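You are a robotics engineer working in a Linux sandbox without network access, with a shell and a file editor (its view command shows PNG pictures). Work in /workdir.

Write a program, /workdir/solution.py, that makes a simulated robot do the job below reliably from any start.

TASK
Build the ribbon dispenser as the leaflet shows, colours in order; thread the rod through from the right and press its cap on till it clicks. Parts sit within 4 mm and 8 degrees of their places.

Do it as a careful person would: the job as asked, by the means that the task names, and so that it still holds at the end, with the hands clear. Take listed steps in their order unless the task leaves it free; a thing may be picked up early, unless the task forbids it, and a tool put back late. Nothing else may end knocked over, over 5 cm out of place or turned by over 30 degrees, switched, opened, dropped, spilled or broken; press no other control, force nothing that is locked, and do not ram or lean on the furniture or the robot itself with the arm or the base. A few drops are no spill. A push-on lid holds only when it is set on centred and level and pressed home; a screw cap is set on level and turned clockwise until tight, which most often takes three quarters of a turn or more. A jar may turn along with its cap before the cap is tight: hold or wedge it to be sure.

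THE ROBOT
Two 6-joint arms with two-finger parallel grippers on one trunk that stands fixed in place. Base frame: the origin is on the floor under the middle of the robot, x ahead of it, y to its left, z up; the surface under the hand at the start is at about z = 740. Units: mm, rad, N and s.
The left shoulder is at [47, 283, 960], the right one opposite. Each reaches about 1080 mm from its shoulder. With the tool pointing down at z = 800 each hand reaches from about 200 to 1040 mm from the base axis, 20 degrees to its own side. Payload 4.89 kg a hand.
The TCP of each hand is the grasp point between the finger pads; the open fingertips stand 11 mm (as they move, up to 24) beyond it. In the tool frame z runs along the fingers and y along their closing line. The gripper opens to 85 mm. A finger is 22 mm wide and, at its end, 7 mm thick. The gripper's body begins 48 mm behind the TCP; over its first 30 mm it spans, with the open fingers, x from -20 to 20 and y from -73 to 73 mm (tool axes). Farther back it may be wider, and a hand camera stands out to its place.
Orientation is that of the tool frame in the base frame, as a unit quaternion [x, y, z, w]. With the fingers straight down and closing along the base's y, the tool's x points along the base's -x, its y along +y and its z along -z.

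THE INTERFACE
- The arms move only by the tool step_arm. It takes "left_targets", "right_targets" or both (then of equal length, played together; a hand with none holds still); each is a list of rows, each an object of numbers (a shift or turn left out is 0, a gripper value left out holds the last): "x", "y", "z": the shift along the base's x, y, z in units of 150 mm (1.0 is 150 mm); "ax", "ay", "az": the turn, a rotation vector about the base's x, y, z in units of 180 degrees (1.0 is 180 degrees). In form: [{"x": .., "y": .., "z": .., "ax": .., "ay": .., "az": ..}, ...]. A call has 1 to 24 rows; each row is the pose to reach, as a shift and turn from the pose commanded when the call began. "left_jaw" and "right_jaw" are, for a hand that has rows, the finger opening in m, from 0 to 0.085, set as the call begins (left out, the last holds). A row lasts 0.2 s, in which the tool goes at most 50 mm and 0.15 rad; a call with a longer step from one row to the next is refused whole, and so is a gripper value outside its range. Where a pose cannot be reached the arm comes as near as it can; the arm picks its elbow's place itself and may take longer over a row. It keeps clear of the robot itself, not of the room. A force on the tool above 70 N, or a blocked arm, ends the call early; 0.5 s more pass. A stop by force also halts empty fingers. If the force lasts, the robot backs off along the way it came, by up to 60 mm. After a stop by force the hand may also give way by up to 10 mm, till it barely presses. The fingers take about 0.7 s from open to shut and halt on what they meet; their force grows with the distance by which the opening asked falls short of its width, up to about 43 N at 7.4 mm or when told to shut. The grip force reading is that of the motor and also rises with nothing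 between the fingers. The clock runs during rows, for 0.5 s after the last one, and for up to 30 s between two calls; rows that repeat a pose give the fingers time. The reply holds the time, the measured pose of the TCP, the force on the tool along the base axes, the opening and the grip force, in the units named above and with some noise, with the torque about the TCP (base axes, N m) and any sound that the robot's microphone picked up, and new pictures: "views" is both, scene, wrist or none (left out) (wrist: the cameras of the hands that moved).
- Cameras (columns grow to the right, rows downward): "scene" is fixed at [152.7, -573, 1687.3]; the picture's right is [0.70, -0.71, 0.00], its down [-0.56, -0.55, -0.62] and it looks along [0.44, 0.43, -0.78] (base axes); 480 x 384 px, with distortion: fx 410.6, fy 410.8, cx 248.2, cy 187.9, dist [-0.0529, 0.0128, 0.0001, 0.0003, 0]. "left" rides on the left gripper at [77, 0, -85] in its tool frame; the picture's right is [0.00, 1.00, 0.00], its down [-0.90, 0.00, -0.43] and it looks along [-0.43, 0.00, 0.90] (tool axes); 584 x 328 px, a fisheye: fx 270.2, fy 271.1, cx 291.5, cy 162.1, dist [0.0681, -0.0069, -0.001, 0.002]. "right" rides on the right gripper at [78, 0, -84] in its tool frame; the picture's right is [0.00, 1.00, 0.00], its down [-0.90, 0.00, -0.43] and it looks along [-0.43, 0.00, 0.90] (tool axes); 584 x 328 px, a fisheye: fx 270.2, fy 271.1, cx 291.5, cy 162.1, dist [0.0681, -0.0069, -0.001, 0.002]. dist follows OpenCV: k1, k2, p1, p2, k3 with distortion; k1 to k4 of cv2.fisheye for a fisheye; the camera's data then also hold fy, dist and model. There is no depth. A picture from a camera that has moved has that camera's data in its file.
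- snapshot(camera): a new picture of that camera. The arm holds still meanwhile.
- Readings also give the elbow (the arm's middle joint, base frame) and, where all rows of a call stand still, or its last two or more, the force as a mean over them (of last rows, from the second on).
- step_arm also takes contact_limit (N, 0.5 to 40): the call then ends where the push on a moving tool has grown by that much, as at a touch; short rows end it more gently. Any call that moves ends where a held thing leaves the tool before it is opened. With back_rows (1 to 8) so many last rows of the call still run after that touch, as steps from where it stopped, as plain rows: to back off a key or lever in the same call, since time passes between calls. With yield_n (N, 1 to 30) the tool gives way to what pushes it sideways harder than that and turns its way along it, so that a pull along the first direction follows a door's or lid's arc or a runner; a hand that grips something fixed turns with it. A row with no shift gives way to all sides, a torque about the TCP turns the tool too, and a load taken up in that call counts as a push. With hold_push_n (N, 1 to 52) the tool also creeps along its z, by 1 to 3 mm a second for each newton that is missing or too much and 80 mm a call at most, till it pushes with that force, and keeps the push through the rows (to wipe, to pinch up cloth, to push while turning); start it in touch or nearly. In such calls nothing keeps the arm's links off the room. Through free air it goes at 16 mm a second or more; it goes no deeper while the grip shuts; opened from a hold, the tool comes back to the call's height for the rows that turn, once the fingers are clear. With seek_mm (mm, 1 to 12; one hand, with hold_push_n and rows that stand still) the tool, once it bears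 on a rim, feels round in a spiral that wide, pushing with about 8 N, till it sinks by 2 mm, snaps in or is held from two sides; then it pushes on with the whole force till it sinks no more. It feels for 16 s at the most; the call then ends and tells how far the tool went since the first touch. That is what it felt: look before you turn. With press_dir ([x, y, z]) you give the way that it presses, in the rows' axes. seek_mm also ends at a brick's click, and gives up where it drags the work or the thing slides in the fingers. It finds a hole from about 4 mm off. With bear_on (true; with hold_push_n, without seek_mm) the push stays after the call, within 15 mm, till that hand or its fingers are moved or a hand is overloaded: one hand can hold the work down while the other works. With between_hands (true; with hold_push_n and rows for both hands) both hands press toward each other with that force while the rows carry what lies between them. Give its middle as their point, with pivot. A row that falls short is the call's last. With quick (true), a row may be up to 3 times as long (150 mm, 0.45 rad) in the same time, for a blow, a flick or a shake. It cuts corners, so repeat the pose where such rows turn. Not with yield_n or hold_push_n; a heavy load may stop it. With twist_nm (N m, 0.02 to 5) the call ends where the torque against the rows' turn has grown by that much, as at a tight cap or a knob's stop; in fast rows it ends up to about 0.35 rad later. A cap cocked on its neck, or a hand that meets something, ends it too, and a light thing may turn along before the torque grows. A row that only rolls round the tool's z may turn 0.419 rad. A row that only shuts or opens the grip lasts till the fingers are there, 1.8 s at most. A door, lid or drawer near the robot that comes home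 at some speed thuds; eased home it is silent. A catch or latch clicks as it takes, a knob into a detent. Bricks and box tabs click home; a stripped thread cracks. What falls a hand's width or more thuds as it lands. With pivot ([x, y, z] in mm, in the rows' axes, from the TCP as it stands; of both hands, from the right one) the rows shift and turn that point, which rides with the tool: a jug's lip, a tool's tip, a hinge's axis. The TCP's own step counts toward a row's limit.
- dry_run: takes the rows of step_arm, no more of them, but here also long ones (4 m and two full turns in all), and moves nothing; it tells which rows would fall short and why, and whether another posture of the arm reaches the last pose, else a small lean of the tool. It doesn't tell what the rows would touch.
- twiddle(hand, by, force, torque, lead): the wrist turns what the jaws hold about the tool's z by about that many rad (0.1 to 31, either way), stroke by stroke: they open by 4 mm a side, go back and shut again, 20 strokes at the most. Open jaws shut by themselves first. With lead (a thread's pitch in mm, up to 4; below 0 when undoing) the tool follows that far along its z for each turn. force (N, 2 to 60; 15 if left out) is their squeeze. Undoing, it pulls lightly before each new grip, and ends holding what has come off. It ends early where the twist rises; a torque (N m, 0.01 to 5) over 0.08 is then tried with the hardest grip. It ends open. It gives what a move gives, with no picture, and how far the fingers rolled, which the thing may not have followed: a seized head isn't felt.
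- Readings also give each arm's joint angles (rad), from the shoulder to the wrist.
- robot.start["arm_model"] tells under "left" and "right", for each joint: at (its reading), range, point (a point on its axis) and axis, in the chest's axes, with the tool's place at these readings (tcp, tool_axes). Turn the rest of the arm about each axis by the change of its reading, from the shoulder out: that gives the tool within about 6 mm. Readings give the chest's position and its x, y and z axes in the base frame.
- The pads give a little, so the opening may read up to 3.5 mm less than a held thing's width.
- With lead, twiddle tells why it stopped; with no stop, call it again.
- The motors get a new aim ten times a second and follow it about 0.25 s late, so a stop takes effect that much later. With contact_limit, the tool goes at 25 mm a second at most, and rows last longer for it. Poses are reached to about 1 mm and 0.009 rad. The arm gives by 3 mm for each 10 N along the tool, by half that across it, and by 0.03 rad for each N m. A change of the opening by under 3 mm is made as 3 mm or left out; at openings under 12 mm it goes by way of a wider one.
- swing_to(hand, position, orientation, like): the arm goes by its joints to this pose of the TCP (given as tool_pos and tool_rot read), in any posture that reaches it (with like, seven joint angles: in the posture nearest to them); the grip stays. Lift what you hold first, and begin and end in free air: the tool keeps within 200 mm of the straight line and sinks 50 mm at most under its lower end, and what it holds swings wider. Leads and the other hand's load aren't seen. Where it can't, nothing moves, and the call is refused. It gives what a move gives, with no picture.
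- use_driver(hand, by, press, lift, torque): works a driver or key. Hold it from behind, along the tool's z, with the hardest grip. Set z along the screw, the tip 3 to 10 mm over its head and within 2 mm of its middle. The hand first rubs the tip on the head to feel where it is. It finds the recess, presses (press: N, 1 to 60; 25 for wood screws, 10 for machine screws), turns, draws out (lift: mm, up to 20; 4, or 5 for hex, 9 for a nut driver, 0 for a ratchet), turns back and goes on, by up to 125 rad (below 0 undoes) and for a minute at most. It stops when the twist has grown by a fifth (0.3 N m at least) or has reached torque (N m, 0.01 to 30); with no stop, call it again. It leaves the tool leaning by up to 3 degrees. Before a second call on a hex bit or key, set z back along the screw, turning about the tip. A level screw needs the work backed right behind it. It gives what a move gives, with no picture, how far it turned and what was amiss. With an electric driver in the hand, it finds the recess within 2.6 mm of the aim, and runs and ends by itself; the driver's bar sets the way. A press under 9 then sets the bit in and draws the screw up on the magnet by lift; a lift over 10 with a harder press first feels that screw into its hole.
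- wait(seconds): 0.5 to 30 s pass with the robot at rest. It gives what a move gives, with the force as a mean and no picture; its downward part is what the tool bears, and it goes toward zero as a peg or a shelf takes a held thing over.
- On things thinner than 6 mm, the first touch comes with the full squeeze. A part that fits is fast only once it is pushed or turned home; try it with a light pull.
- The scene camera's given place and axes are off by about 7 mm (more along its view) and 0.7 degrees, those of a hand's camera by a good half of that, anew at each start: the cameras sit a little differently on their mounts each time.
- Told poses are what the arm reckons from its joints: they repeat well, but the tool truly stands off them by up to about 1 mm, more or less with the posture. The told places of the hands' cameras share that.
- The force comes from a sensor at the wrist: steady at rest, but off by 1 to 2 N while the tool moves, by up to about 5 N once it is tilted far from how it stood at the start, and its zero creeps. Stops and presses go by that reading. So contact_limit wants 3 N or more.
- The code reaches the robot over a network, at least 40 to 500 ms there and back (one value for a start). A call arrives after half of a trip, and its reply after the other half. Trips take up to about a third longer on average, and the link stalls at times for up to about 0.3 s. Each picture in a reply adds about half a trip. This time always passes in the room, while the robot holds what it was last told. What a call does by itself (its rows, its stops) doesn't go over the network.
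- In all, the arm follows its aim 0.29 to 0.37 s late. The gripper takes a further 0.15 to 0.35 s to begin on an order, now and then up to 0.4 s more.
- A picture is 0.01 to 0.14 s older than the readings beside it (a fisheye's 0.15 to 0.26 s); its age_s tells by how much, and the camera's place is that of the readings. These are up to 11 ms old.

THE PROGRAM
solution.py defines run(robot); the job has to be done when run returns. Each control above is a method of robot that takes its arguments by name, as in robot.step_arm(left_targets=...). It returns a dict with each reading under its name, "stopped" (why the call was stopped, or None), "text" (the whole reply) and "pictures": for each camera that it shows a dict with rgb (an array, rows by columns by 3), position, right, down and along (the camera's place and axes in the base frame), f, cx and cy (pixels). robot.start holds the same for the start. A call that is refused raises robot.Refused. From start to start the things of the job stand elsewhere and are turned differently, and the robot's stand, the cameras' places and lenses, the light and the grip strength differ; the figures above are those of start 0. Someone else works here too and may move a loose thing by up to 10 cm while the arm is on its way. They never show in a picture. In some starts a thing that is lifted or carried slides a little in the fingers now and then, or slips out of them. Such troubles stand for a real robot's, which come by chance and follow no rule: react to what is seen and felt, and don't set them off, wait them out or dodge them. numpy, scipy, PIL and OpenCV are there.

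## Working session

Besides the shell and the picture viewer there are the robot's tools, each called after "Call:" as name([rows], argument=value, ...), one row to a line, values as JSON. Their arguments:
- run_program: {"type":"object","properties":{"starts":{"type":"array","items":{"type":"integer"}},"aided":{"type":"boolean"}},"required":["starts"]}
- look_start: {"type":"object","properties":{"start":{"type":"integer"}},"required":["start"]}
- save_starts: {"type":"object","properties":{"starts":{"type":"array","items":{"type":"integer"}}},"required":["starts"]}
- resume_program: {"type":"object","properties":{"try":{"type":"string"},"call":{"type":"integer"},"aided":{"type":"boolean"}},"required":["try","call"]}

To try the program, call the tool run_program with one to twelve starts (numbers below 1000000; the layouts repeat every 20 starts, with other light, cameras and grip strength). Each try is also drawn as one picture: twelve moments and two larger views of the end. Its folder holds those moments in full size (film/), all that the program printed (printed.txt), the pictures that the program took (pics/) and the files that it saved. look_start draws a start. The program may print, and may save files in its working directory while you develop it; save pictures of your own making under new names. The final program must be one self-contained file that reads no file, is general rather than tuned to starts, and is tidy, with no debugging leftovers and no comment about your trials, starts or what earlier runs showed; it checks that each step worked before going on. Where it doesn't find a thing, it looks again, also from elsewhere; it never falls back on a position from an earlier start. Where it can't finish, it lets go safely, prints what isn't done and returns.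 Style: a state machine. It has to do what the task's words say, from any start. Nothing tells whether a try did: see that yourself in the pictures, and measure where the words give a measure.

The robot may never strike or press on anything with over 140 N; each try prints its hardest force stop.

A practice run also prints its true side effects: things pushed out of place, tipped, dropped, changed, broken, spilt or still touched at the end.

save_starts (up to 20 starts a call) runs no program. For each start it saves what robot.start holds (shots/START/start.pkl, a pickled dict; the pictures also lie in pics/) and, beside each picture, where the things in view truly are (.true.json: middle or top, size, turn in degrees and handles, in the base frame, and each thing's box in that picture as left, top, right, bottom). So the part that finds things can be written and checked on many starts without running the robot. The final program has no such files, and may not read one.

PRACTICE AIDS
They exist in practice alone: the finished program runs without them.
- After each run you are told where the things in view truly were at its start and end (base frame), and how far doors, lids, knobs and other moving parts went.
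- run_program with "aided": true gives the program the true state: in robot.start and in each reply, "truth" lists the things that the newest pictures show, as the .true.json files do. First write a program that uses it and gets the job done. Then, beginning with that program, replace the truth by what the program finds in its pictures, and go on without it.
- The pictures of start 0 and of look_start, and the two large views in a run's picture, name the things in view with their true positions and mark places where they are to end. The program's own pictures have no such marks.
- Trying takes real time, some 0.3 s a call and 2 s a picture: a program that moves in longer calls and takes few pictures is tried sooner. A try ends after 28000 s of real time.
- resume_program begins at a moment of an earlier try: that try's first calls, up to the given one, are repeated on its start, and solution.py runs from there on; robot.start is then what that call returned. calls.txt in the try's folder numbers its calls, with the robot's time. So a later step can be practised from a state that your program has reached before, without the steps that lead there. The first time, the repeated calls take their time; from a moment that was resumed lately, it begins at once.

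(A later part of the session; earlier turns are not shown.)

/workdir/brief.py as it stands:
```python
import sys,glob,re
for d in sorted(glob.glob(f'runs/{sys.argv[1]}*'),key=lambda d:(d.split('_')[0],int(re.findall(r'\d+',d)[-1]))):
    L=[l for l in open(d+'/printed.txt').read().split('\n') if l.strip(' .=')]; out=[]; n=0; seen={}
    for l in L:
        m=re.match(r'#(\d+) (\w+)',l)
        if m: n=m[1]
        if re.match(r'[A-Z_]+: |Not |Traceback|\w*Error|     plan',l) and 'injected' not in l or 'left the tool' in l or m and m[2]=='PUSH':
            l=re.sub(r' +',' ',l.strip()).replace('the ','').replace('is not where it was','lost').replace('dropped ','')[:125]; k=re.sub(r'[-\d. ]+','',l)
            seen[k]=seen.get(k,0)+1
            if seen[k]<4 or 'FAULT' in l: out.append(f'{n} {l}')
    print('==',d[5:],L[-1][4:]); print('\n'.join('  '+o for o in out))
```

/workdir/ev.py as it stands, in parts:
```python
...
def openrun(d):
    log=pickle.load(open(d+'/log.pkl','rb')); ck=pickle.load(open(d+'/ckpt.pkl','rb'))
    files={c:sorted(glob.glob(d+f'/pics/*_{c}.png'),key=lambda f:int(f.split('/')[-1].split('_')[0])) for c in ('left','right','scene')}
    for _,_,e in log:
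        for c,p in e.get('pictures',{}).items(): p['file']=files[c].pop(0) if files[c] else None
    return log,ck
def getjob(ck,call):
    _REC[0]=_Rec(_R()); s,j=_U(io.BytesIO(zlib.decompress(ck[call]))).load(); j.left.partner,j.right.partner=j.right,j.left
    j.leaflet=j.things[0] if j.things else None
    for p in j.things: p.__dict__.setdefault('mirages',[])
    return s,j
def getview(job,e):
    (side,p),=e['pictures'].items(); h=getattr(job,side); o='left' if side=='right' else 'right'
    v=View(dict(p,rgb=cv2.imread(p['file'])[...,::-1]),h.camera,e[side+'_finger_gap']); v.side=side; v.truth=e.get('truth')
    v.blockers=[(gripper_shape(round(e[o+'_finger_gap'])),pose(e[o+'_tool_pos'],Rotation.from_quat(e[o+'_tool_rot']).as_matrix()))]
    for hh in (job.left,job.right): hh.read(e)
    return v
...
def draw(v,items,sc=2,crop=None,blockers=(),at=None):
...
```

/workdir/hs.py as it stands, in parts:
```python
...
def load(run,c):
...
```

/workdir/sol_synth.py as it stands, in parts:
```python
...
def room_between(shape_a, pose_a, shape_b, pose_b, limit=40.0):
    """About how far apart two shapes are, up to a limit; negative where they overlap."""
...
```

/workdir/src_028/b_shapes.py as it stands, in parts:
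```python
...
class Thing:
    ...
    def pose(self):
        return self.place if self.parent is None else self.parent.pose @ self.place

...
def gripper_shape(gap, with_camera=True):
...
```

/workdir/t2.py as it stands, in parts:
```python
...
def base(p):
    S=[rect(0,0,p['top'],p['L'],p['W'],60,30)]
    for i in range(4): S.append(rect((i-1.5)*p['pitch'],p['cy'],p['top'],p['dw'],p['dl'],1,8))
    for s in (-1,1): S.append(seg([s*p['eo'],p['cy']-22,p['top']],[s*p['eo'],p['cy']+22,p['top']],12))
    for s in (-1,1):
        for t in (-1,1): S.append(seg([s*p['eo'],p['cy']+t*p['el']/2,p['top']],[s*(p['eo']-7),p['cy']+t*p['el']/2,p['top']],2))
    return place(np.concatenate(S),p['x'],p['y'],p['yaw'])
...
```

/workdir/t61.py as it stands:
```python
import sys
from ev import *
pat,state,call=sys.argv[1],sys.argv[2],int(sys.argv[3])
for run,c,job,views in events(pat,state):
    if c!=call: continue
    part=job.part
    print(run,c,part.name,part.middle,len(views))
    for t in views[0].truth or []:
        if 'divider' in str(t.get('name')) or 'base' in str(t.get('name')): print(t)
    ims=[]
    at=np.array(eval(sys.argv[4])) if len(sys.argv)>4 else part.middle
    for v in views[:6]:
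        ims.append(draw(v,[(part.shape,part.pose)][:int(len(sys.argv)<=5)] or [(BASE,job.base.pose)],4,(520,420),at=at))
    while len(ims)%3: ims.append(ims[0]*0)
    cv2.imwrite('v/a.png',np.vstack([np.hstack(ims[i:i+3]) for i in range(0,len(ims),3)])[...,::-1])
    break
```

```bash
cd /workdir && python brief.py 030_start97; python brief.py 030_start101; grep -E '^#' runs/030_start97/printed.txt | tail -40 | tr '\n' ';'; echo; cat ev.py; cat dbg.py | head -150
```

```text
== 030_start97 calls 294 real 4046 cpu 1158 clock 1290.8
  31 plan: hold 1 left merit 27 up [0. 0. 1.] spot None
  148 LOCATE: divider lost
  156 SEARCH: divider is nowhere on table
  224 plan: hold 4 left merit 21 up [0.26 0.06 0.96] spot None
  224 TAKE: divider lost
  234 SEARCH: divider is nowhere on table
  292 Not done: divider, divider, white roll, green roll, red roll, yellow roll, purple roll, rod, cap, guide
== 030_start101 calls 294 real 4160 cpu 1236 clock 1393.8
  31 plan: hold 1 left merit 25 up [0. 0. 1.] spot None
  137 LOCATE: divider lost
  145 SEARCH: divider is nowhere on table
  211 plan: hold 5 left merit 14 up [ 0.48 -0.87 -0.04] spot None
  211 TAKE: divider lost
  228 plan: hold 5 left merit 12 up [0.44 0.89 0.08] spot None
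  228 TAKE: divider lost
  238 SEARCH: divider is nowhere on table
  292 Not done: divider, divider, divider, divider, white roll, green roll, red roll, yellow roll, purple roll, rod, cap, guide
#88 TAKE divider;#93 LIFT divider;#95 CARRY divider;#96 LINE_UP divider;#102 LOWER divider;#103 RELEASE divider;#105 VERIFY divider;#107 LOCATE divider;#107 TAKE divider;#112 LIFT divider;#114 CARRY divider;#115 LINE_UP divider;#121 LOWER divider;#124 RELEASE divider;#126 VERIFY divider;#128 LOCATE divider;#128 TAKE divider;#133 LIFT divider;#135 CARRY divider;#136 LINE_UP divider;#136 RECOVER divider;#138 CARRY divider;#139 LINE_UP divider;#139 RECOVER divider;#141 CARRY divider;#142 LINE_UP divider;#142 RECOVER divider;#144 RETHINK divider;#144 SET_DOWN divider;#148 LOCATE divider;#154 RECOVER divider;#156 SEARCH divider;#210 RECOVER divider;#212 SEARCH divider;#218 LOCATE divider;#224 TAKE divider;#231 RECOVER divider;#234 SEARCH divider;#290 RECOVER divider;#292 GIVE_UP divider;
"""events(pattern, STATE) -> (run, call, job, views, truths) from checkpoints, with the current solution.py's code."""
import pickle,glob,io,zlib,re,numpy as np,cv2
from tools import sheet
ns={'__name__':'sol'}; exec(compile(open('/workdir/solution.py').read(),'solution.py','exec'),ns)
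ns['Fit'].solve=ns['_solve']
globals().update({k:v for k,v in ns.items() if not k.startswith('__')}); __all__=None; del __all__
np.set_printoptions(precision=2,suppress=True,linewidth=200)
class _R:
    Refused=Exception; start={}
def runs(pat): return sorted(glob.glob(f'/workdir/runs/{pat}*'),key=lambda d:(d.split('_')[0],int(re.findall(r'\d+',d)[-1])))
def openrun(d):
    log=pickle.load(open(d+'/log.pkl','rb')); ck=pickle.load(open(d+'/ckpt.pkl','rb'))
    files={c:sorted(glob.glob(d+f'/pics/*_{c}.png'),key=lambda f:int(f.split('/')[-1].split('_')[0])) for c in ('left','right','scene')}
    for _,_,e in log:
        for c,p in e.get('pictures',{}).items(): p['file']=files[c].pop(0) if files[c] else None
    return log,ck
def getjob(ck,call):
    _REC[0]=_Rec(_R()); s,j=_U(io.BytesIO(zlib.decompress(ck[call]))).load(); j.left.partner,j.right.partner=j.right,j.left
    j.leaflet=j.things[0] if j.things else None
    for p in j.things: p.__dict__.setdefault('mirages',[])
    return s,j
def getview(job,e):
    (side,p),=e['pictures'].items(); h=getattr(job,side); o='left' if side=='right' else 'right'
    v=View(dict(p,rgb=cv2.imread(p['file'])[...,::-1]),h.camera,e[side+'_finger_gap']); v.side=side; v.truth=e.get('truth')
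    v.blockers=[(gripper_shape(round(e[o+'_finger_gap'])),pose(e[o+'_tool_pos'],Rotation.from_quat(e[o+'_tool_rot']).as_matrix()))]
    for hh in (job.left,job.right): hh.read(e)
    return v
def events(pat,state,name=''):
    for d in runs(pat):
        try: log,ck=openrun(d)
        except FileNotFoundError: continue
        marks=[(int(m[1]),m[2],m[3]) for m in re.finditer(r'^#(\d+) (\w+) (.*)$',open(d+'/printed.txt').read(),re.M)]
        for (c,st,nm),(c2,_,_) in zip(marks,marks[1:]+[(len(log)-1,0,0)]):
            if st==state and re.search(name,nm):
                _,job=getjob(ck,c)
                if job.part is None or job.part.name!=nm: job.part=next(p for p in job.parts if not p.done)
                yield d.split('/')[-1],c,job,[getview(job,log[i][2]) for i in range(c+1,c2+1) if log[i][2].get('pictures')]
def draw(v,items,sc=2,crop=None,blockers=(),at=None):
    im=cv2.resize(v.rgb.clip(0,255).astype(np.uint8),None,fx=sc,fy=sc,interpolation=cv2.INTER_CUBIC); U=[]
    for k,(sh,T) in enumerate(items):
        e=Edges(v,sh,T,list(blockers)+[it for j,it in enumerate(items) if j!=k],2)
        if not e.count: continue
        o,r=e.nearest(2)
        for u,oo,rr in zip(e.pixels,o,r):
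            c=tuple(int(a) for a in np.round((u+.5)*sc-.5)); col=(0,255,255) if rr>.4 and abs(oo)<.8 else (255,0,255)
            cv2.rectangle(im,c,(c[0]+(sc>2),c[1]+(sc>2)),col,-1)
        if k==0: U=e.pixels
    if at is not None: U=v.project(np.array([at]))
    if crop is not None:
        m=((U.min(0)+U.max(0))/2*sc).astype(int) if len(U) else np.array(im.shape[1::-1])//2; w,h=crop
        x0=int(np.clip(m[0]-w//2,0,im.shape[1]-w)); y0=int(np.clip(m[1]-h//2,0,im.shape[0]-h)); im=im[y0:y0+h,x0:x0+w]
    return np.ascontiguousarray(im)
def label(im,s): cv2.putText(im,s,(3,14),0,.5,(0,0,255),1); return im


# ---------------- development wrapper (not part of the final program)
import pickle as _pickle, time as _time, traceback as _tb
_NAMES = {id(BOARD): 'divider board', id(BASE): 'dispenser base', id(END_PLATE): 'end plate', id(DIVIDER): 'plywood divider', id(ROLL): 'taped ribbon roll',
          id(ROD): 'headed rod', id(CAP): 'rod cap', id(GUIDE): 'ribbon guide'}
class _Rec:
    def __init__(s, r):
        s.r = r; s.start = r.start; s.Refused = r.Refused; s.log = []; s.n = 0; s.truth = []; s.keep('start', {}, r.start)
    def keep(s, name, kw, d):
        e = dict(d); e['pictures'] = {k: dict(p, rgb=None) for k, p in (d.get('pictures') or {}).items()}
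        s.log.append((name, kw, e))
        if d.get('pictures'): s.truth = d.get('truth') or []
        snd = [l for l in d.get('text', '').split('\n') if 'sound' in l.lower() or 'heard' in l.lower() or 'microphone' in l.lower()]
        if d.get('stopped') and 'as much as was asked' not in d['stopped'] or snd: print('   #%d' % s.n, str(d.get('stopped'))[:150], snd)
    def __getattr__(s, name):
        def call(**kw):
            s.n += 1
            try: d = getattr(s.r, name)(**kw)
            except s.Refused as e:
                s.log.append((name, kw, {'refused': str(e)})); raise
            s.keep(name, kw, d); return d
        return call
_REC = [None]; FITS = []
_solve = Fit.solve
def _logged(self):
    g = self.pose; _solve(self); rec = _REC[0]; name = _NAMES.get(id(self.shape))
    if name:
        m = carry(self.pose, self.shape.middle); ts = [t for t in rec.truth if t['name'] == name]; s = ''
        if ts:
            t = min(ts, key=lambda t: np.linalg.norm(m - t['centre']))
            s = 'err %s tilt %s' % (np.round(m - t['centre'], 1).tolist(), t['tilt'])
            if name in ('divider board', 'dispenser base', 'ribbon guide', 'end plate', 'plywood divider'): s += ' dyaw %.1f' % ((yaw_of(self.pose) - t['yaw'] + 90) % 180 - 90)
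        d = untwist(inverse(g) @ self.pose)
        print('     f%d #%d %s v%d sc %.2f n%d d%s r%s %s' % (len(FITS), rec.n, name.split()[-1], len(self.views), self.score, self.count, d[:3].round(1).tolist(), np.degrees(d[3:]).round(1).tolist(), s))
    FITS.append(self if getattr(rec.r, 'offline', False) is True else None)
    return self
Fit.solve = _logged
import io as _io, base64 as _b64, zlib as _zlib
_SHAPES = {k: v for k, v in globals().items() if isinstance(v, Shape) or k == 'EYE'}
class _P(_pickle.Pickler):
    def persistent_id(s, o):
        if isinstance(o, _Rec): return 'robot'
        if isinstance(o, type) and o is _REC[0].Refused: return 'refused'
        if isinstance(o, type) and globals().get(o.__name__) is o and o.__module__ == Job.__module__: return 'g:' + o.__name__
        if type(o) is type(unit): return next(('r:' + k for k, v in RIBBONS.items() if v is o), None) or ('g:' + o.__name__ if globals().get(o.__name__) is o else None)
        if isinstance(o, View) or isinstance(o, Exception) or isinstance(o, dict) and 'pictures' in o: return 'none'
        if isinstance(o, State): return 's:' + o.name
        return next(('g:' + k for k, v in _SHAPES.items() if v is o), None)
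class _U(_pickle.Unpickler):
    def persistent_load(s, k):
        return _REC[0] if k == 'robot' else _REC[0].Refused if k == 'refused' else None if k == 'none' else State[k[2:]] if k[0] == 's' else RIBBONS[k[2:]] if k[0] == 'r' else globals()[k[2:]]
CKPT = {}; JOB = [None]; _STATE = [None]
def _wrap(state):
    name = state.name.lower(); inner = getattr(Job, name)
    def outer(self):
        JOB[0] = self; rec = _REC[0]; _STATE[0] = name
        if name not in ('next',): print('#%d %s %s' % (rec.n, state.name, self.part.name if self.part else ''))
        if name not in ('survey', 'recover'):
            b = _io.BytesIO(); _P(b).dump((state, self)); CKPT.setdefault(rec.n, _zlib.compress(b.getvalue()))
        return inner(self)
    setattr(Job, name, outer)
for _s in State:
    if _s is not State.DONE: _wrap(_s)
FAULTS = 0; FIRST = [1, 1, 1, 7, 7, 12]
def _trace(name):
    inner = getattr(Hand, name)
    def outer(self, *a, **k):
        r = inner(self, *a, **k); job = JOB[0]
        if job and job.part and self.load is job.part and job.part is not job.base and _STATE[0] in ('lower', 'thread', 'press'):
            print('     %s short %.1f F %s %s' % (name, job.short_of_seat(job.part), (job.base.pose[:3, :3].T @ (self.force - self.unloaded)).round(1), self.reply.get('heard') or ''))
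        return r
    setattr(Hand, name, outer)
_trace('feel'); _trace('rub')
_go = Hand.go; _HIT = {}; _RNG = []
def _faulty(self, poses, jaw=None):
    job = JOB[0]
    if FAULTS and self.load is job.part and self.load and _STATE[0] in ('lift', 'carry', 'line_up'):
        if not _RNG: _RNG.append(np.random.default_rng(int(abs(job.boards[0].middle[0]) * 100000))); _RNG.append(_RNG[0].choice(FIRST))
        r = _RNG[0]; load = self.load; i = job.parts.index(load)
        if i not in _HIT:
            hit = i >= _RNG[1] and r.random() < FAULTS * (2 if i > 11 else 1)
            _HIT[i] = int(r.integers(0, 26 if i < 7 else 48 if i < 12 else (10, 24, 16)[i - 12])) if hit else 10 ** 6
        k = _HIT[i]; _HIT[i] -= len(poses)
        if 0 <= k < len(poses):
            if k: _go(self, poses[:k])
            at = load.middle.round(); self.load = None; self.send((poses[k:k + 3] + [poses[-1]] * 3)[:3], load.hold.width + 20); self.load = load; self.grip(0)
            print('FAULT: dropped', load.name, _STATE[0], 'row', k, 'of', len(poses), 'at', at, 'base', carry(inverse(job.base.pose), at).round(), 'up', load.pose[2, :3].round(1))
            if self.gap > 1.5: return _go(self, poses[min(k + 2, len(poses) - 1):], None)
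            raise Setback('injected slip')
    return _go(self, poses, jaw)
Hand.go = _faulty
_plan = Planner.plan
def _planned(self, part):
    g, spot = _plan(self, part)
    if g is None: print('     plan: none, up', part.pose[2, :3].round(2), part.middle.round()); return g, spot
    k = [h is g.hold for h in part.holds].index(True)
    if k > (part is self.rod) or spot is not None: print('     plan: hold', k, g.hand.side, 'merit %.0f' % g.merit, 'up', part.pose[2, :3].round(2), 'spot', None if spot is None else spot[:3, 3].round())
    return g, spot
Planner.plan = _planned
BALK = 0; _BALKED = {}; _watch = Surveyor.watch
def _balky(self, part):
    if BALK:
        if part not in _BALKED: _BALKED[part] = 3 * (np.random.default_rng(int(abs(part.middle[0]) * 1e5)).random() < BALK * (3 if self.parts.index(part) > 11 else 1))
        if _BALKED[part]: _BALKED[part] -= 1; raise Setback('injected balk')
    return _watch(self, part)
Surveyor.watch = _balky
RESUME = None
def run(robot):
    rec = _REC[0] = _Rec(robot); t0 = _time.time(); c0 = _time.process_time()
    try:
        if RESUME:
            state, job = _U(_io.BytesIO(_zlib.decompress(_b64.b64decode(RESUME)))).load(); job.views = []; job.attempts = 0; job.leaflet = job.things[0]
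            for p in job.things: p.__dict__.setdefault('mirages', [])
            for h in (job.left, job.right): h.read(robot.start)
            globals().get('experiment', lambda job: job.work(state))(job)
        else: Job(rec).work()
    except Exception: print(_tb.format_exc()[-900:])
    print('END calls', rec.n, 'real %.0f cpu %.0f' % (_time.time() - t0, _time.process_time() - c0), 'clock', [e['clock'] for _, _, e in rec.log if 'clock' in e][-1])
    if getattr(robot, 'offline', False) is not True: print(' ' * 2450 + '.'); _pickle.dump(rec.log, open('log.pkl', 'wb')); _pickle.dump(CKPT, open('ckpt.pkl', 'wb'))
```

```bash
cd /workdir && cat src/c_vision.py
```

```text
# ====================================================================== pictures

class Camera:
    """A hand's camera: how it truly sits on its mount, and the hue that the table has in it."""

    def __init__(self):
        self.mount = EYE
        self.table_hue = None


class View:
    """One fisheye picture, with the poses of its camera and of the tool that carries it."""

    def __init__(self, picture, camera, gap):
        self.camera, self.gap = camera, gap
        self.slack = EYE  # how far the arm stood off its told pose, as far as a fit has shown it
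        self.blockers = []  # what stood in the way only while this picture was taken
        axes = Rotation.from_matrix(np.c_[picture["right"], picture["down"], picture["along"]]).as_matrix()
        self.told = pose(picture["position"], axes)
        self.tool = self.told @ inverse(CAMERA_IN_TOOL)  # for the fingers in the picture only
        self.focal = np.array([picture["f"], picture["fy"]])
        self.centre = np.array([picture["cx"], picture["cy"]])
        self.lens = np.r_[np.array(picture["dist"])[::-1], 1.0]
        self.rgb = np.asarray(picture["rgb"], np.float32)
        self.size = np.array(self.rgb.shape[1::-1])
        self.free = self.free_pixels()
        self.tones = self.tones_against_table()

    @property
    def pose(self):
        return self.told @ self.camera.mount @ self.slack

    def pixels(self, local):
        """Where points given in the camera's frame appear."""
        radius = np.hypot(local[..., 0], local[..., 1]) + 1e-12
        angle = np.arctan2(radius, local[..., 2])
        scale = angle * np.polyval(self.lens, angle ** 2) / radius
        return local[..., :2] * scale[..., None] * self.focal + self.centre

    def project(self, points):
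        return self.pixels(carry(inverse(self.pose), points))

    def sample(self, image, pixels, how=cv2.INTER_LINEAR):
        pixels = pixels.astype(np.float32)
        return cv2.remap(image, pixels[..., 0], pixels[..., 1], how)

    def shows(self, pixels):
        return self.sample(self.free, pixels.reshape(-1, 1, 2)).reshape(pixels.shape[:-1]) > 0.99

    def sees(self, points, blockers):
        """Which points are in the picture and behind none of some shapes."""
        seen = self.shows(self.project(points)) if len(points) else np.zeros(0, bool)
        for shape, where in blockers + self.blockers:
            back = inverse(where)
            seen[seen] = ~shape.hides(carry(back, points[seen]), carry(back, self.pose[:3, 3]), 0.8)
        return seen

    def less_edges(self, shapes):
        """A copy in which the edges of some shapes are blanked out."""
        view = copy(self)
        view.free = self.free.copy()
        for shape, where in shapes:
            points = carry(where, shape.points[shape.outline(carry(inverse(where), self.pose[:3, 3]))])
            for column, row in self.project(points[self.sees(points, [])]).astype(int).tolist():
                cv2.circle(view.free, (column, row), 3, 0, -1)
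        return view

    def tones_at(self, points):
        return self.sample(self.tones, self.project(points)[:, None])[:, 0]

    def free_pixels(self):
        """The part of the picture that neither the lens's rim nor the fingers cover."""
        columns, rows = np.meshgrid(np.arange(self.size[0]), np.arange(self.size[1]))
        free = (np.hypot(columns - self.centre[0], rows - self.centre[1]) < 1.08 * self.focal[0]).astype(np.uint8)
        to_camera = inverse(self.pose) @ self.tool
        for solid in gripper_shape(round(self.gap), False).solids[3:]:
            hull = cv2.convexHull(self.pixels(carry(to_camera, solid.corners)).astype(np.int32))
            cv2.fillConvexPoly(free, hull, 0)
        margin = 5 if self.camera.mount is not EYE else 21
        free = cv2.erode(free, np.ones((margin, margin), np.uint8))
        free[:3], free[-3:], free[:, :3], free[:, -3:] = 0, 0, 0, 0
        return free.astype(np.float32)

    def tones_against_table(self):
        """Log brightness, log red/green and log green/blue, all zero for the table's wood."""
        red, green, blue = np.moveaxis(np.log(cv2.GaussianBlur(self.rgb, (0, 0), 0.7) + 8), -1, 0)
        tones = np.dstack([(red + green + blue) / 3, red - green, green - blue])
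        clipped = self.rgb[..., 0] >= 248
        if self.camera.table_hue is None:
            values = tones[(self.free > 0) & ~clipped & (self.rgb[..., 0] > 110)]
            warm = values[values[:, 2] > np.percentile(values[:, 2], 88) - 0.1]
            self.camera.table_hue = np.median(warm[:, 1:], axis=0)
        tones[..., 1:] -= self.camera.table_hue
        burnt = clipped & (tones[..., 2] > -0.16)
        tones[burnt, 1:] = np.maximum(tones[burnt, 1:], 0)
        values = tones[self.free > 0]
        table = values[np.linalg.norm(values[:, 1:], axis=1) < 0.06]
        tones[..., 0] -= np.median(table[:, 0]) if len(table) > 2000 else np.percentile(values[:, 0], 75)
        return tones


# ====================================================================== fitting shapes to edges

MOUNT_SPREAD = np.r_[3.0, 3.0, 6.0, np.radians([0.4, 0.4, 0.4])]
ARM_SPREAD = np.r_[0.5, 0.5, 0.5, np.radians([0.08, 0.08, 0.08])]


class Edges:
    """The edge points of a thing that one view should show, and the picture's steps across them."""

    STRIDE = 0.5

    def __init__(self, view, shape, where, blockers, width):
        self.view, masked = view, shape is not FINGERTIPS
        self.faint = 0.035 if masked else 0.3  # the size of a step that counts half
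        chosen = shape.shown(carry(inverse(where), view.pose[:3, 3]))
        if masked:
            chosen = chosen[view.sees(carry(where, shape.points[chosen]), blockers)]
        self.points, tangents = shape.points[chosen], shape.tangents[chosen]
        self.count = len(self.points)
        if self.count:
            self.pixels = view.project(carry(where, self.points))
            along = unit(view.project(carry(where, self.points + 0.3 * tangents)) - self.pixels)
            self.normals = along[:, ::-1] * [1, -1]
            self.offsets = np.arange(-2 * width - 6, 2 * width + 7) * self.STRIDE
            self.steps = self.steps_across(along, masked)

    def steps_across(self, along, masked):
        """The size of the colour step at each offset, with hue counting more than brightness."""
        lines = self.pixels[:, None] + self.offsets[:, None] * self.normals[:, None]
        colour = np.mean([self.view.sample(self.view.rgb, lines + k * along[:, None], cv2.INTER_CUBIC)
                          for k in (-1.4, 0, 1.4)], axis=0)
        slope = gaussian_filter1d(colour, 1.6, axis=1, order=1) / self.STRIDE
        level = gaussian_filter1d(colour, 8.0, axis=1) + 25
        change = slope / level
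        brightness = change.mean(2)
        hue = np.linalg.norm(change - brightness[..., None], axis=2)
        return np.hypot(brightness, 2.0 * hue) * (self.view.sample(self.view.free, lines) if masked else 1)

    def motion(self, where):
        """Pixels across the edges per shift and turn of the thing (its frame), and per those of the camera."""
        to_camera = inverse(self.view.pose) @ where
        local = carry(to_camera, self.points)
        gradient = np.stack([((self.view.pixels(local + 0.05 * axis) - self.pixels) * self.normals).sum(1) / 0.05
                             for axis in np.eye(3)], axis=1)
        own = gradient @ to_camera[:3, :3]
        return np.c_[own, np.cross(self.points, own)], -np.c_[gradient, np.cross(local, gradient)]

    def ridges(self):
        """The steps that are stronger than their neighbours, rated from 0 to 1."""
        steps = self.steps
        peaks = np.zeros_like(steps)
        peaks[:, 1:-1] = (steps[:, 1:-1] > steps[:, :-2]) & (steps[:, 1:-1] >= steps[:, 2:])
        return peaks * steps ** 2 / (steps ** 2 + self.faint ** 2)

    def nearest(self, width):
        """For each point the offset of the step that most likely is its edge, and that step's rating."""
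        ridges = self.ridges() * (abs(self.offsets) <= width)
        best = (ridges * np.exp(-0.5 * (self.offsets / (0.7 * width)) ** 2)).argmax(1).clip(1, len(self.offsets) - 2)
        rows = np.arange(self.count)
        before, at, after = (self.steps[rows, best + k] for k in (-1, 0, 1))
        fraction = np.clip(0.5 * (before - after) / (before - 2 * at + after - 1e-9), -1, 1)
        return self.offsets[best] + self.STRIDE * fraction, ridges[rows, best]


def spread(shifts, turns, frame=EYE):
    """A matrix whose columns are the one-sigma shifts and turns of a thing, along the axes of a frame in it."""
    axes, origin = frame[:3, :3], frame[:3, 3]
    columns = [np.r_[axis, 0, 0, 0] * size for axis, size in zip(axes.T, shifts)]
    columns += [np.r_[np.cross(origin, axis), axis] * np.radians(size) for axis, size in zip(axes.T, turns)]
    return np.array([column for column in columns if column.any()]).T


class Fit:
    """The pose at which a shape's edges best lie on those of some pictures."""

    def __init__(self, views, shape, guess, freedom, blockers=(), play=1.0):
        self.views, self.shape, self.blockers = [copy(view) for view in views], shape, list(blockers)
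        self.pose, self.freedom = guess, freedom
        self.moved = np.zeros(freedom.shape[1])
        self.play = ARM_SPREAD * play * (len(views) > 1)
        self.slacks = {view: np.zeros(6) for view in self.views}
        self.score, self.count = 0.0, 0

    @property
    def merit(self):
        """The score, lessened where few edges bear it out."""
        return self.score * self.count / (self.count + 15)

    def share(self, tone):
        """How much of the shape has a tone, as far as the pictures show it."""
        points = carry(self.pose, self.shape.core)
        values = np.concatenate([tone(view.tones_at(points))[view.sees(points, self.blockers)] for view in self.views])
        return values.sum() / max(len(values), 1)

    def edges(self, width):
        found = [Edges(view, self.shape, self.pose, self.blockers, width) for view in self.views]
        return [edges for edges in found if edges.count]

    def step(self, amounts):
        self.pose = self.pose @ twist(self.freedom @ amounts)
        self.moved += amounts

    def search(self, reach=1.0):
        """Random search, from blurred steps to sharp ones, over the poses that the freedom allows."""
        found = self.edges(24)
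        if not found:
            return self
        rates = np.concatenate([edges.motion(self.pose)[0] for edges in found]) @ self.freedom / Edges.STRIDE
        ridges = np.concatenate([edges.ridges() for edges in found]).astype(np.float32)
        every = max(1, len(rates) // 300)
        rates, ridges = rates[::every], ridges[::every]
        rows, length = np.arange(len(rates)), ridges.shape[1]
        random = np.random.default_rng(0)
        scale = np.sqrt((rates ** 2).mean(0)) + 1e-6
        trials = random.normal(size=(3000, len(scale))) * reach
        for blur in (5.0, 3.5, 2.5, 1.8, 1.4):
            soft = np.max([np.roll(ridges, k, 1) * np.exp(-0.5 * (k / blur) ** 2) for k in range(-10, 11)], axis=0)
            soft = soft - 0.7 * soft.mean(1, keepdims=True)
            soft[:, [0, -1]] = 0
            at = np.rint(trials @ rates.T + length // 2).astype(int).clip(0, length - 1)
            merit = soft[rows, at].mean(1) - 0.004 * ((trials + self.moved) ** 2).sum(1)
            best = trials[np.argsort(-merit)[:40]]
            jitter = random.normal(size=(1200, len(scale))) * np.minimum(0.5 * blur / scale, 0.5 * reach)
            trials = np.r_[best, np.tile(best, (30, 1)) + jitter]
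        self.step(best[0])
        return self

    def refine(self, widths=(4, 3, 2, 2), camera=None):
        """Robust least squares on the nearest steps. Given a camera, the fingertips count and its mount is found."""
        for width in widths:
            found = self.edges(width)
            if not found:
                self.score, self.count = 0.0, 0
                return self
            own = len(self.moved)
            known = np.r_[self.moved, untwist(camera.mount) / MOUNT_SPREAD if camera else np.zeros(6),
                          np.ravel([self.slacks[edges.view] for edges in found])]
            blocks = []
            for index, edges in enumerate(found):
                of_thing, of_camera = edges.motion(self.pose)
                rates = np.zeros((edges.count, len(known)))
                rates[:, :own] = of_thing @ self.freedom
                rates[:, own:own + 6] = of_camera * MOUNT_SPREAD * bool(camera)
                rates[:, own + 6 * index + 6:own + 6 * index + 12] = of_camera * self.play
                blocks.append((rates, *edges.nearest(width)))
                if camera:
                    tips = Edges(edges.view, FINGERTIPS, edges.view.tool, [], width)
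                    rates = np.zeros((tips.count, len(known)))
                    rates[:, own:own + 6] = tips.motion(edges.view.tool)[1] * MOUNT_SPREAD
                    blocks.append((rates, *tips.nearest(width)))
            rates, offsets, ratings = (np.concatenate(part) for part in zip(*blocks))
            amounts = np.zeros(len(known))
            for softness in np.linspace(width / 2, width / 5, 6):
                weights = 2.0 * ratings / (1 + ((offsets - rates @ amounts) / softness) ** 2)
                stiffness = rates.T @ (rates * weights[:, None]) + np.eye(len(known))
                amounts = np.linalg.solve(stiffness, rates.T @ (weights * offsets) - known)
            self.step(amounts[:own])
            if camera:
                camera.mount = camera.mount @ twist(amounts[own:own + 6] * MOUNT_SPREAD)
            else:
                for edges, more in zip(found, amounts[own + 6:].reshape(-1, 6)):
                    self.slacks[edges.view] += more
                    edges.view.slack = edges.view.slack @ twist(more * self.play)
            self.score = float(np.mean(ratings * np.exp(-0.5 * ((offsets - rates @ amounts) / 0.8) ** 2)))
            self.count = len(offsets)
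        return self

    def solve(self):
        return self.search().search().search(0.4).refine()
```

```bash
cd /workdir && grep -E '^     f[0-9]+ #154' runs/030_start97/printed.txt | awk '{ if ($6>0.45) print }' | head -20; python t61.py 030_start97 LOCATE 148 '[755,420,769]' 
```

```text
     f43 #154 divider v3 sc 0.62 n280 d[-0.6, 0.6, -0.9] r[0.8, -0.0, 0.2] err [0.2, 0.7, -0.7] tilt 0 dyaw 0.2
     f44 #154 divider v3 sc 0.62 n279 d[-0.6, 0.6, -0.9] r[0.8, -0.1, -3.4] err [0.2, 0.6, -0.6] tilt 0 dyaw 0.2
     f45 #154 divider v3 sc 0.61 n268 d[0.5, -0.5, -0.5] r[-0.9, 0.2, -3.3] err [0.0, 0.6, -0.3] tilt 0 dyaw 0.3
     f58 #154 divider v3 sc 0.61 n268 d[10.1, 0.0, 1.7] r[-0.0, -20.1, 0.3] err [0.2, 0.6, -0.7] tilt 0 dyaw 0.3
     f59 #154 divider v3 sc 0.62 n281 d[5.0, 8.7, 1.6] r[17.2, -10.1, 0.1] err [0.2, 0.7, -0.9] tilt 0 dyaw 0.3
     f60 #154 divider v3 sc 0.62 n280 d[-5.0, 8.7, 1.7] r[17.3, 9.9, -0.1] err [0.2, 0.7, -0.7] tilt 0 dyaw 0.2
     f61 #154 divider v3 sc 0.61 n268 d[-10.0, 0.1, 1.6] r[0.1, 19.9, -0.2] err [0.2, 0.6, -0.8] tilt 0 dyaw 0.3
     f62 #154 divider v3 sc 0.60 n256 d[-4.8, -6.1, 0.8] r[-13.4, 9.6, -0.5] err [0.9, 0.5, -0.8] tilt 0 dyaw 0.1
     f63 #154 divider v3 sc 0.51 n261 d[5.2, 3.5, 0.3] r[0.9, -10.2, 1.9] err [3.0, 0.5, 0.1] tilt 0 dyaw 0.3
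     f64 #154 divider v3 sc 0.62 n279 d[-0.6, 0.6, -0.9] r[0.8, -0.1, -3.4] err [0.2, 0.6, -0.6] tilt 0 dyaw 0.2
     f65 #154 divider v3 sc 0.61 n268 d[0.5, -0.5, -0.5] r[-0.9, 0.2, -3.3] err [0.0, 0.6, -0.3] tilt 0 dyaw 0.3
     f78 #154 divider v3 sc 0.61 n268 d[10.1, 0.0, 1.7] r[-0.0, -20.1, 0.3] err [0.2, 0.6, -0.7] tilt 0 dyaw 0.3
     f79 #154 divider v3 sc 0.62 n281 d[5.0, 8.7, 1.6] r[17.2, -10.1, 0.1] err [0.2, 0.7, -0.9] tilt 0 dyaw 0.3
     f80 #154 divider v3 sc 0.62 n280 d[-5.0, 8.7, 1.7] r[17.3, 9.9, -0.1] err [0.2, 0.7, -0.7] tilt 0 dyaw 0.2
     f81 #154 divider v3 sc 0.61 n268 d[-10.0, 0.1, 1.6] r[0.1, 19.9, -0.2] err [0.2, 0.6, -0.8] tilt 0 dyaw 0.3
     f82 #154 divider v3 sc 0.60 n256 d[-4.8, -6.1, 0.8] r[-13.4, 9.6, -0.5] err [0.9, 0.5, -0.8] tilt 0 dyaw 0.1
     f83 #154 divider v3 sc 0.51 n261 d[5.2, 3.5, 0.3] r[0.9, -10.2, 1.9] err [3.0, 0.5, 0.1] tilt 0 dyaw 0.3
030_start97 148 divider [755.   420.   769.25] 3
{'name': 'dispenser base', 'centre': [625.0, -90.0, 758.0], 'size': [210.0, 110.0, 36.0], 'yaw': -90.0, 'tilt': 0, 'foot_top_z': [740.0, 776.0]}
{'name': 'plywood divider', 'centre': [735.0, 300.0, 773.0], 'size': [4.0, 40.0, 58.0], 'yaw': -99.0, 'tilt': 0, 'foot_top_z': [744.0, 802.0]}
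{'name': 'plywood divider', 'centre': [755.0, 420.0, 769.0], 'size': [4.0, 40.0, 58.0], 'yaw': -90.0, 'tilt': 0, 'foot_top_z': [740.0, 798.0]}
{'name': 'plywood divider', 'centre': [632.0, -74.0, 781.0], 'size': [4.0, 40.0, 58.0], 'yaw': -90.0, 'tilt': 0, 'foot_top_z': [752.0, 810.0]}
{'name': 'plywood divider', 'centre': [632.0, -42.0, 781.0], 'size': [4.0, 40.0, 58.0], 'yaw': -90.0, 'tilt': 0, 'foot_top_z': [752.0, 810.0]}
{'name': 'divider board', 'centre': [638.0, 233.0, 747.0], 'size': [230.0, 260.0, 14.0], 'yaw': -99.0, 'tilt': 0, 'foot_top_z': [740.0, 754.0]}
```

View /workdir/v/a.png

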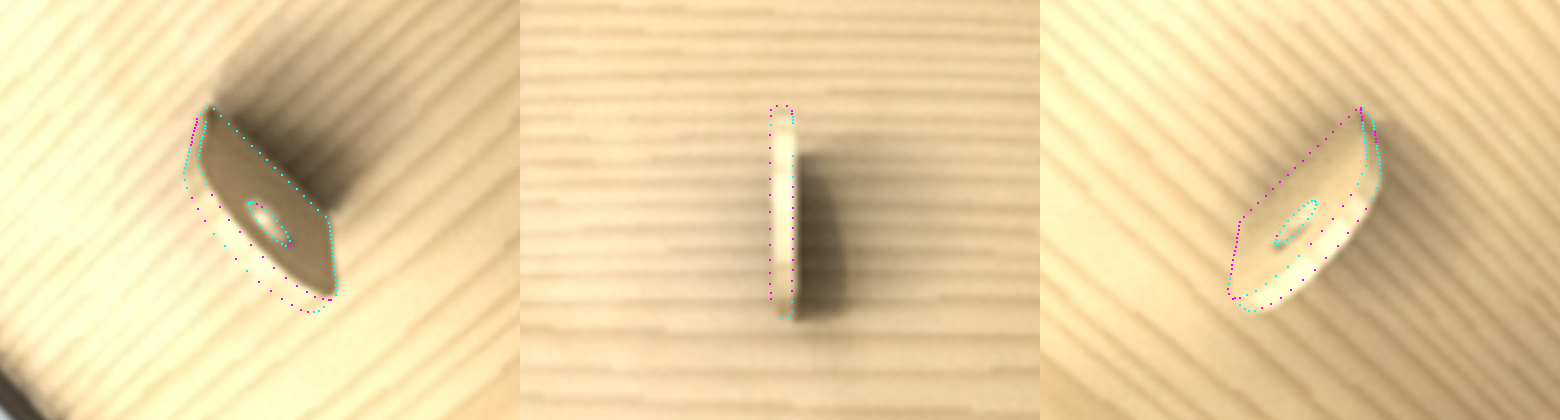

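```bash
cd /workdir && python brief.py 030_start96; python brief.py 030_start104; python brief.py 030_start95; python brief.py 030_start98
```

```text
== 030_start96 calls 377 real 1641 cpu 208 clock 1124.0
  31 plan: hold 1 left merit 27 up [0. 0. 1.] spot None
  31 TAKE: base lost
  48 plan: hold 1 left merit 27 up [0. 0. 1.] spot None
  131 FAULT: divider carry row 8 of 9 at [657. 51. 883.] base [-16. 9. 143.] up [-0. -0. 1.]
  219 FAULT: divider carry row 12 of 13 at [656. -13. 882.] base [ 48. 7. 142.] up [-0. -0. 1.]
  236 plan: hold 6 left merit -5 up [-0.01 -0.96 0.27] spot None
  236 TAKE: divider lost
  255 TAKE: divider lost
  274 TAKE: divider lost
  376 Not done: divider, white roll, green roll, red roll, yellow roll, purple roll, rod, cap, guide
== 030_start104 calls 314 real 3840 cpu 1056 clock 1279.4
  54 FAULT: end plate carry row 9 of 10 at [ 655. -138. 850.] base [ 45. 16. 110.] up [-0. -0. 1.]
  72 plan: hold 22 left merit -6 up [ 0.93 0.01 -0.37] spot [737. 395. 744.]
  90 plan: hold 34 left merit -8 up [ 1. -0. -0.] spot None
  115 #116 stopped in row 7 (left hand): held thing left tool; commanded pose is now measured one []
  115 CARRY: end plate slipped out of fingers
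  131 plan: hold 79 left merit -4 up [0.89 0. 0.45] spot None
  138 FAULT: end plate carry row 1 of 9 at [657. 25. 804.] base [-117. 19. 64.] up [-0.6 0. 0.8]
  156 plan: hold 79 left merit -3 up [ 0.91 -0.01 0.42] spot None
  201 FAULT: divider carry row 1 of 10 at [812. 143. 849.] base [-235. 174. 109.] up [0. 0. 1.]
  206 SEARCH: divider is nowhere on table
  272 plan: none, up [0.42 0.57 0.7 ] [ 977. -311. 777.]
  272 #272 PUSH divider
  272 PUSH: no way to take divider
  274 LOCATE: divider lost
  298 plan: none, up [0.42 0.9 0.14] [ 990. -261. 768.]
  298 #298 PUSH divider
  298 PUSH: no way to take divider
  304 plan: none, up [ 0.46 0.83 -0.32] [ 987. -270. 775.]
  304 #304 PUSH divider
  304 PUSH: no way to take divider
  312 Not done: divider, divider, divider, white roll, green roll, red roll, yellow roll, purple roll, rod, cap, guide
== 030_start95 calls 818 real 4706 cpu 1171 clock 2511.3
  77 FAULT: end plate carry row 1 of 8 at [614. 266. 823.] base [-361. 19. 83.] up [-0. 0. 1.]
  152 LOCATE: divider lost
  160 SEARCH: divider is nowhere on table
  236 FAULT: divider carry row 2 of 15 at [579. 396. 883.] base [-491. -17. 143.] up [-0. 0. 1.]
  259 plan: hold 82 left merit -8 up [ 1. -0. -0.] spot None
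  288 FAULT: divider carry row 2 of 13 at [703. 264. 882.] base [-360. 108. 142.] up [0. 0. 1.]
  305 plan: hold 124 left merit -9 up [ 1. -0. -0.] spot [800. 166. 742.]
  323 plan: hold 74 left merit -13 up [-1. 0. -0.] spot None
  348 FAULT: divider lift row 1 of 2 at [695. 317. 802.] base [-412. 100. 62.] up [-0. -0. 1.]
  485 FAULT: red roll carry row 27 of 28 at [ 605. -246. 829.] base [150. 8. 89.] up [-0. 0. 1.]
  599 FAULT: rod carry row 1 of 4 at [ 532. -355. 806.] base [259. -65. 66.] up [ 0. -0. 1.]
  678 FAULT: cap carry row 17 of 20 at [599. 48. 824.] base [-143. 3. 84.] up [-1. -0. 0.]
  698 plan: hold 1 left merit 14 up [ 1. -0. -0.] spot None
  759 FAULT: guide carry row 10 of 16 at [581. -32. 847.] base [-63. -15. 107.] up [-0. -0. 1.]
  776 plan: hold 5 left merit -14 up [ 0. 1. -0.] spot [630. 183. 762.]
== 030_start98 calls 676 real 3932 cpu 754 clock 2214.5
  111 LOCATE: divider lost
  119 SEARCH: divider is nowhere on table
  278 #280 stopped in row 12 (right hand): held thing left tool; commanded pose is now measured one []
  278 CARRY: white roll slipped out of fingers
  360 FAULT: red roll carry row 10 of 35 at [ 639. -121. 824.] base [ 80. -100. 84.] up [0.8 0.2 0.5]
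  445 FAULT: yellow roll carry row 24 of 25 at [ 746. -199. 819.] base [159. 6. 79.] up [-0. -0. 1.]
  529 FAULT: rod lift row 1 of 2 at [ 612. -357. 796.] base [ 316. -128. 56.] up [0. 0. 1.]
  583 FAULT: cap line_up row 0 of 1 at [747. 86. 790.] base [-126. 8. 50.] up [-1. 0. 0.]
  603 plan: hold 8 left merit 8 up [-0. 0. -1.] spot [655. 195. 765.]
```

```bash
cd /workdir && awk '/^#219|FAULT/{p=1} {print}' runs/030_start96/printed.txt | grep -vE '^     f[0-9]+ ' | sed -n '/^#21[0-9]/,$p' | cut -c1-170 | head -70; python t61.py 030_start96 LOCATE 230 '[670,-22,789]'
```

```text
#210 VERIFY divider
#212 LOCATE divider
#212 TAKE divider
#217 LIFT divider
#219 CARRY divider
FAULT: dropped divider carry row 12 of 13 at [656. -13. 882.] base [ 48.   7. 142.] up [-0. -0.  1.]
CARRY: injected slip
#222 RECOVER divider
#224 SEARCH divider
#230 LOCATE divider
#236 TAKE divider
     plan: hold 6 left merit -5 up [-0.01 -0.96  0.27] spot None
TAKE: the divider is not where it was
#240 RECOVER divider
#243 SEARCH divider
#249 LOCATE divider
#255 TAKE divider
     plan: hold 6 left merit -6 up [-0.02 -0.97  0.26] spot None
TAKE: the divider is not where it was
#259 RECOVER divider
#262 SEARCH divider
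#268 LOCATE divider
#274 TAKE divider
     plan: hold 6 left merit -6 up [-0.02 -0.96  0.26] spot None
TAKE: the divider is not where it was
#278 RECOVER divider
#281 SEARCH divider
#287 LOCATE divider
#293 TAKE divider
     plan: hold 6 left merit -6 up [-0.01 -0.97  0.26] spot None
TAKE: the divider is not where it was
#297 RECOVER divider
#300 SEARCH divider
#306 LOCATE divider
#312 TAKE divider
     plan: hold 6 left merit -6 up [-0.01 -0.96  0.27] spot None
TAKE: the divider is not where it was
#316 RECOVER divider
#319 SEARCH divider
#325 LOCATE divider
#331 TAKE divider
     plan: hold 6 left merit -6 up [-0.01 -0.97  0.26] spot None
TAKE: the divider is not where it was
#335 RECOVER divider
#338 SEARCH divider
#344 LOCATE divider
#350 TAKE divider
     plan: hold 6 left merit -6 up [-0.01 -0.96  0.27] spot None
TAKE: the divider is not where it was
#354 RECOVER divider
#357 SEARCH divider
#363 LOCATE divider
#369 TAKE divider
     plan: hold 6 left merit -6 up [-0.02 -0.96  0.27] spot None
TAKE: the divider is not where it was
#373 RECOVER divider
#376 GIVE_UP divider
Not done: divider, white roll, green roll, red roll, yellow roll, purple roll, rod, cap, guide
END calls 377 real 1641 cpu 208 clock 1124.0
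                                                                                                                                                                          
030_start96 230 divider [670.04 -21.76 788.37] 3
{'name': 'dispenser base', 'centre': [649.0, 35.0, 758.0], 'size': [210.0, 110.0, 36.0], 'yaw': -90.0, 'tilt': 0, 'foot_top_z': [740.0, 776.0]}
{'name': 'plywood divider', 'centre': [670.0, -22.0, 789.0], 'size': [4.0, 40.0, 58.0], 'yaw': -93.0, 'tilt': 74, 'foot_top_z': [762.0, 816.0]}
{'name': 'plywood divider', 'centre': [657.0, 19.0, 781.0], 'size': [4.0, 40.0, 58.0], 'yaw': -90.0, 'tilt': 0, 'foot_top_z': [752.0, 810.0]}
{'name': 'plywood divider', 'centre': [657.0, 50.0, 781.0], 'size': [4.0, 40.0, 58.0], 'yaw': -90.0, 'tilt': 0, 'foot_top_z': [752.0, 810.0]}
{'name': 'plywood divider', 'centre': [656.0, 83.0, 781.0], 'size': [4.0, 40.0, 58.0], 'yaw': -90.0, 'tilt': 0, 'foot_top_z': [752.0, 810.0]}
```

View /workdir/v/a.png

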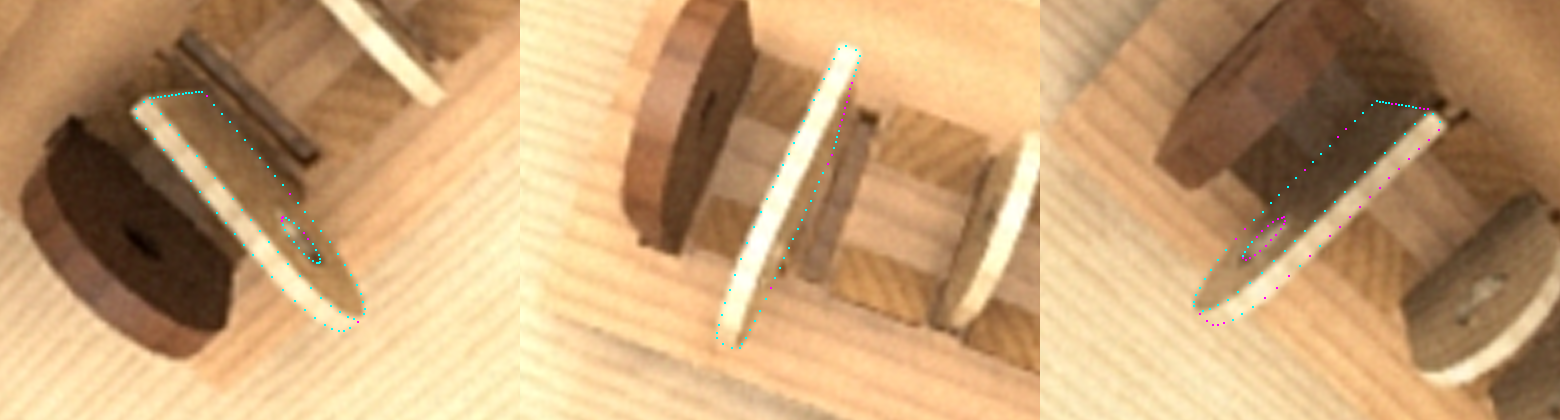

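```bash
cd /workdir && grep -E '^     f[0-9]+ #(23[6-9]|240)' runs/030_start96/printed.txt | tail -5; python - <<'E'
import pickle
log=pickle.load(open('runs/030_start96/log.pkl','rb'))
for i in range(236,244):
    n,kw,e=log[i]
    print(i,n,{k:(len(v) if isinstance(v,list) else v) for k,v in kw.items()},e['left_tool_pos'],e['left_finger_gap'],e['left_contact_force'],e['stopped'])
E
```

```text
     f185 #236 divider v3 sc 0.39 n184 d[3.2, 0.0, 0.0] r[0.0, 0.0, 0.0] err [-13.4, 5.6, -7.7] tilt 74 dyaw 2.9
     f186 #236 divider v3 sc 0.77 n292 d[-0.3, -0.6, -0.1] r[-0.3, 0.1, 0.2] err [-0.1, 0.5, -0.2] tilt 74 dyaw 0.1
     f187 #238 divider v4 sc 0.78 n341 d[0.0, -0.1, 0.1] r[-0.0, 0.0, 0.2] err [-0.1, 0.4, -0.1] tilt 74 dyaw 0.1
236 step_arm {'views': 'wrist', 'left_targets': 2} [677.9, -14.2, 921.7] 85.1 [0.3, -0.2, -0.2] None
237 step_arm {'left_targets': 7, 'left_jaw': np.float64(0.022)} [680.6, -23.6, 872.4] 22.4 [-0.6, -0.3, -0.1] None
238 step_arm {'views': 'wrist', 'left_targets': 2} [680.6, -23.4, 872.5] 22.4 [-0.3, -0.1, 0.4] None
239 step_arm {'left_targets': 1} [680.6, -23.4, 872.5] 22.4 [-0.7, 0.2, 0.5] None
240 step_arm {'contact_limit': 6, 'left_targets': 14} [680.3, -22.5, 828.0] 22.4 [-0.6, 0.4, 1.6] stopped in row 14 (left hand): the force on the tool changed by as much as was asked; the commanded pose now lies on the row's line, as far along as the tool got
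241 step_arm {'left_targets': 5} [680.2, -22.5, 828.1] 22.4 [-0.6, 0.0, 1.0] None
242 step_arm {'left_targets': 5} [680.0, -23.3, 882.8] 22.4 [-0.7, 0.0, 0.4] None
243 step_arm {'right_targets': 5} [679.8, -23.3, 883.1] 22.4 [-0.5, 0.0, 0.1] None
```

```bash
cd /workdir && cat src/b_shapes.py | sed -n 1,400p | grep -n "def gripper_shape" -A42; cat > t73.py <<'E'
from ev import *
log,ck=openrun('runs/030_start96')
_,job=getjob(ck,240)  if 240 in ck else getjob(ck,236)
e=log[240][2]; T=pose(e['left_tool_pos'],Rotation.from_quat(e['left_tool_rot']).as_matrix())
print(T, job.base.pose, job.part.pose)
for t in job.things:
    r=room_between(gripper_shape(22),T,t.shape,t.pose,30)
    if r<30: print(t.name,t.middle,r)
print([ (t['name'],t['centre'],t['yaw'],t['tilt']) for t in log[238][2]['truth']])
for i in (236,238): 
    v=getview(job,log[i][2]); im=draw(v,[(job.part.shape,job.part.pose)],2); cv2.imwrite('v/a.png',im[...,::-1])
for i in range(239,242): print(log[i][2]['left_wrist_torque'],log[i][2]['left_contact_force'])
E
python t73.py
```

```text
131:def gripper_shape(gap, with_camera=True):
132-    tip, half = finger_reach(gap), gap / 2
133-    solids = [box(-20, 20, -42, 42, -100, -48), Solid(arc(38.0)[::2], -200, -97), box(-56, -37, -22, 22, -122, -79)]
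134-    for side in (-1, 1):
135-        finger = np.array([[half, tip], [half + 7, tip], [half + 14, tip - 38], [half, tip - 38]])
136-        links = np.array([[half + 3, tip - 36], [half + 24, tip - 36], [half + 36, tip - 50], [40, -85], [6, -60]])
137-        links = cv2.convexHull(links.astype(np.float32))[:, 0]
138-        solids += [Solid(finger * [side, 1], -11, 11, ALONG_X), Solid(links * [side, 1], -19, 19, ALONG_X)]
139-    if with_camera:
140-        solids.append(Solid(rectangle(-15, 15, -16, 16), -28, 0, CAMERA_IN_TOOL))
141-    return Shape(solids, step=5.0)
142-
143-
[[ -0.97   0.05  -0.24 680.3 ]
 [  0.05   1.     0.03 -22.5 ]
 [  0.24   0.01  -0.97 828.  ]
 [  0.     0.     0.     1.  ]] [[ -0.     1.    -0.   648.73]
 [ -1.    -0.    -0.    34.88]
 [ -0.     0.     1.   740.  ]
 [  0.     0.     0.     1.  ]] [[ -0.05   0.27   0.96 641.76]
 [ -1.     0.    -0.05 -20.  ]
 [ -0.01  -0.96   0.27 780.81]
 [  0.     0.     0.     1.  ]]
end plate [656.52 -47.14 783.75] 2.2761791687948723
divider [656.69  18.86 781.25] 19.92973212642218
divider [669.87 -21.54 788.77] 8.857140735602144
base [648.73  34.88 758.  ] 26.51030203250097
[('dispenser base', [649.0, 35.0, 758.0], -90.0, 0), ('end plate', [656.0, 117.0, 784.0], -90.0, 0), ('end plate', [656.0, -47.0, 784.0], -90.0, 0), ('plywood divider', [670.0, -22.0, 789.0], -93.0, 74), ('plywood divider', [657.0, 19.0, 781.0], -90.0, 0), ('plywood divider', [657.0, 50.0, 781.0], -90.0, 0), ('plywood divider', [656.0, 83.0, 781.0], -90.0, 0), ('taped ribbon roll', [741.0, -416.0, 752.0], 114.0, 0), ('taped ribbon roll', [615.0, -215.0, 766.0], -90.0, 0), ('taped ribbon roll', [740.0, -181.0, 766.0], -150.0, 0), ('taped ribbon roll', [615.0, -305.0, 766.0], -90.0, 0), ('taped ribbon roll', [459.0, -347.0, 752.0], -70.0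, 0), ('headed rod', [528.0, -262.0, 768.0], -92.0, 90), ('ribbon guide', [813.0, 360.0, 753.0], -73.0, 0), ('rod cap', [617.0, 270.0, 764.0], -33.0, 0), ('dispenser leaflet', [953.0, 17.0, 873.0], -95.0, 0)]
[-0.03, -0.11, 0.0] [-0.7, 0.2, 0.5]
[-0.06, -0.16, 0.01] [-0.6, 0.4, 1.6]
[0.0, -0.15, -0.01] [-0.6, 0.0, 1.0]
```

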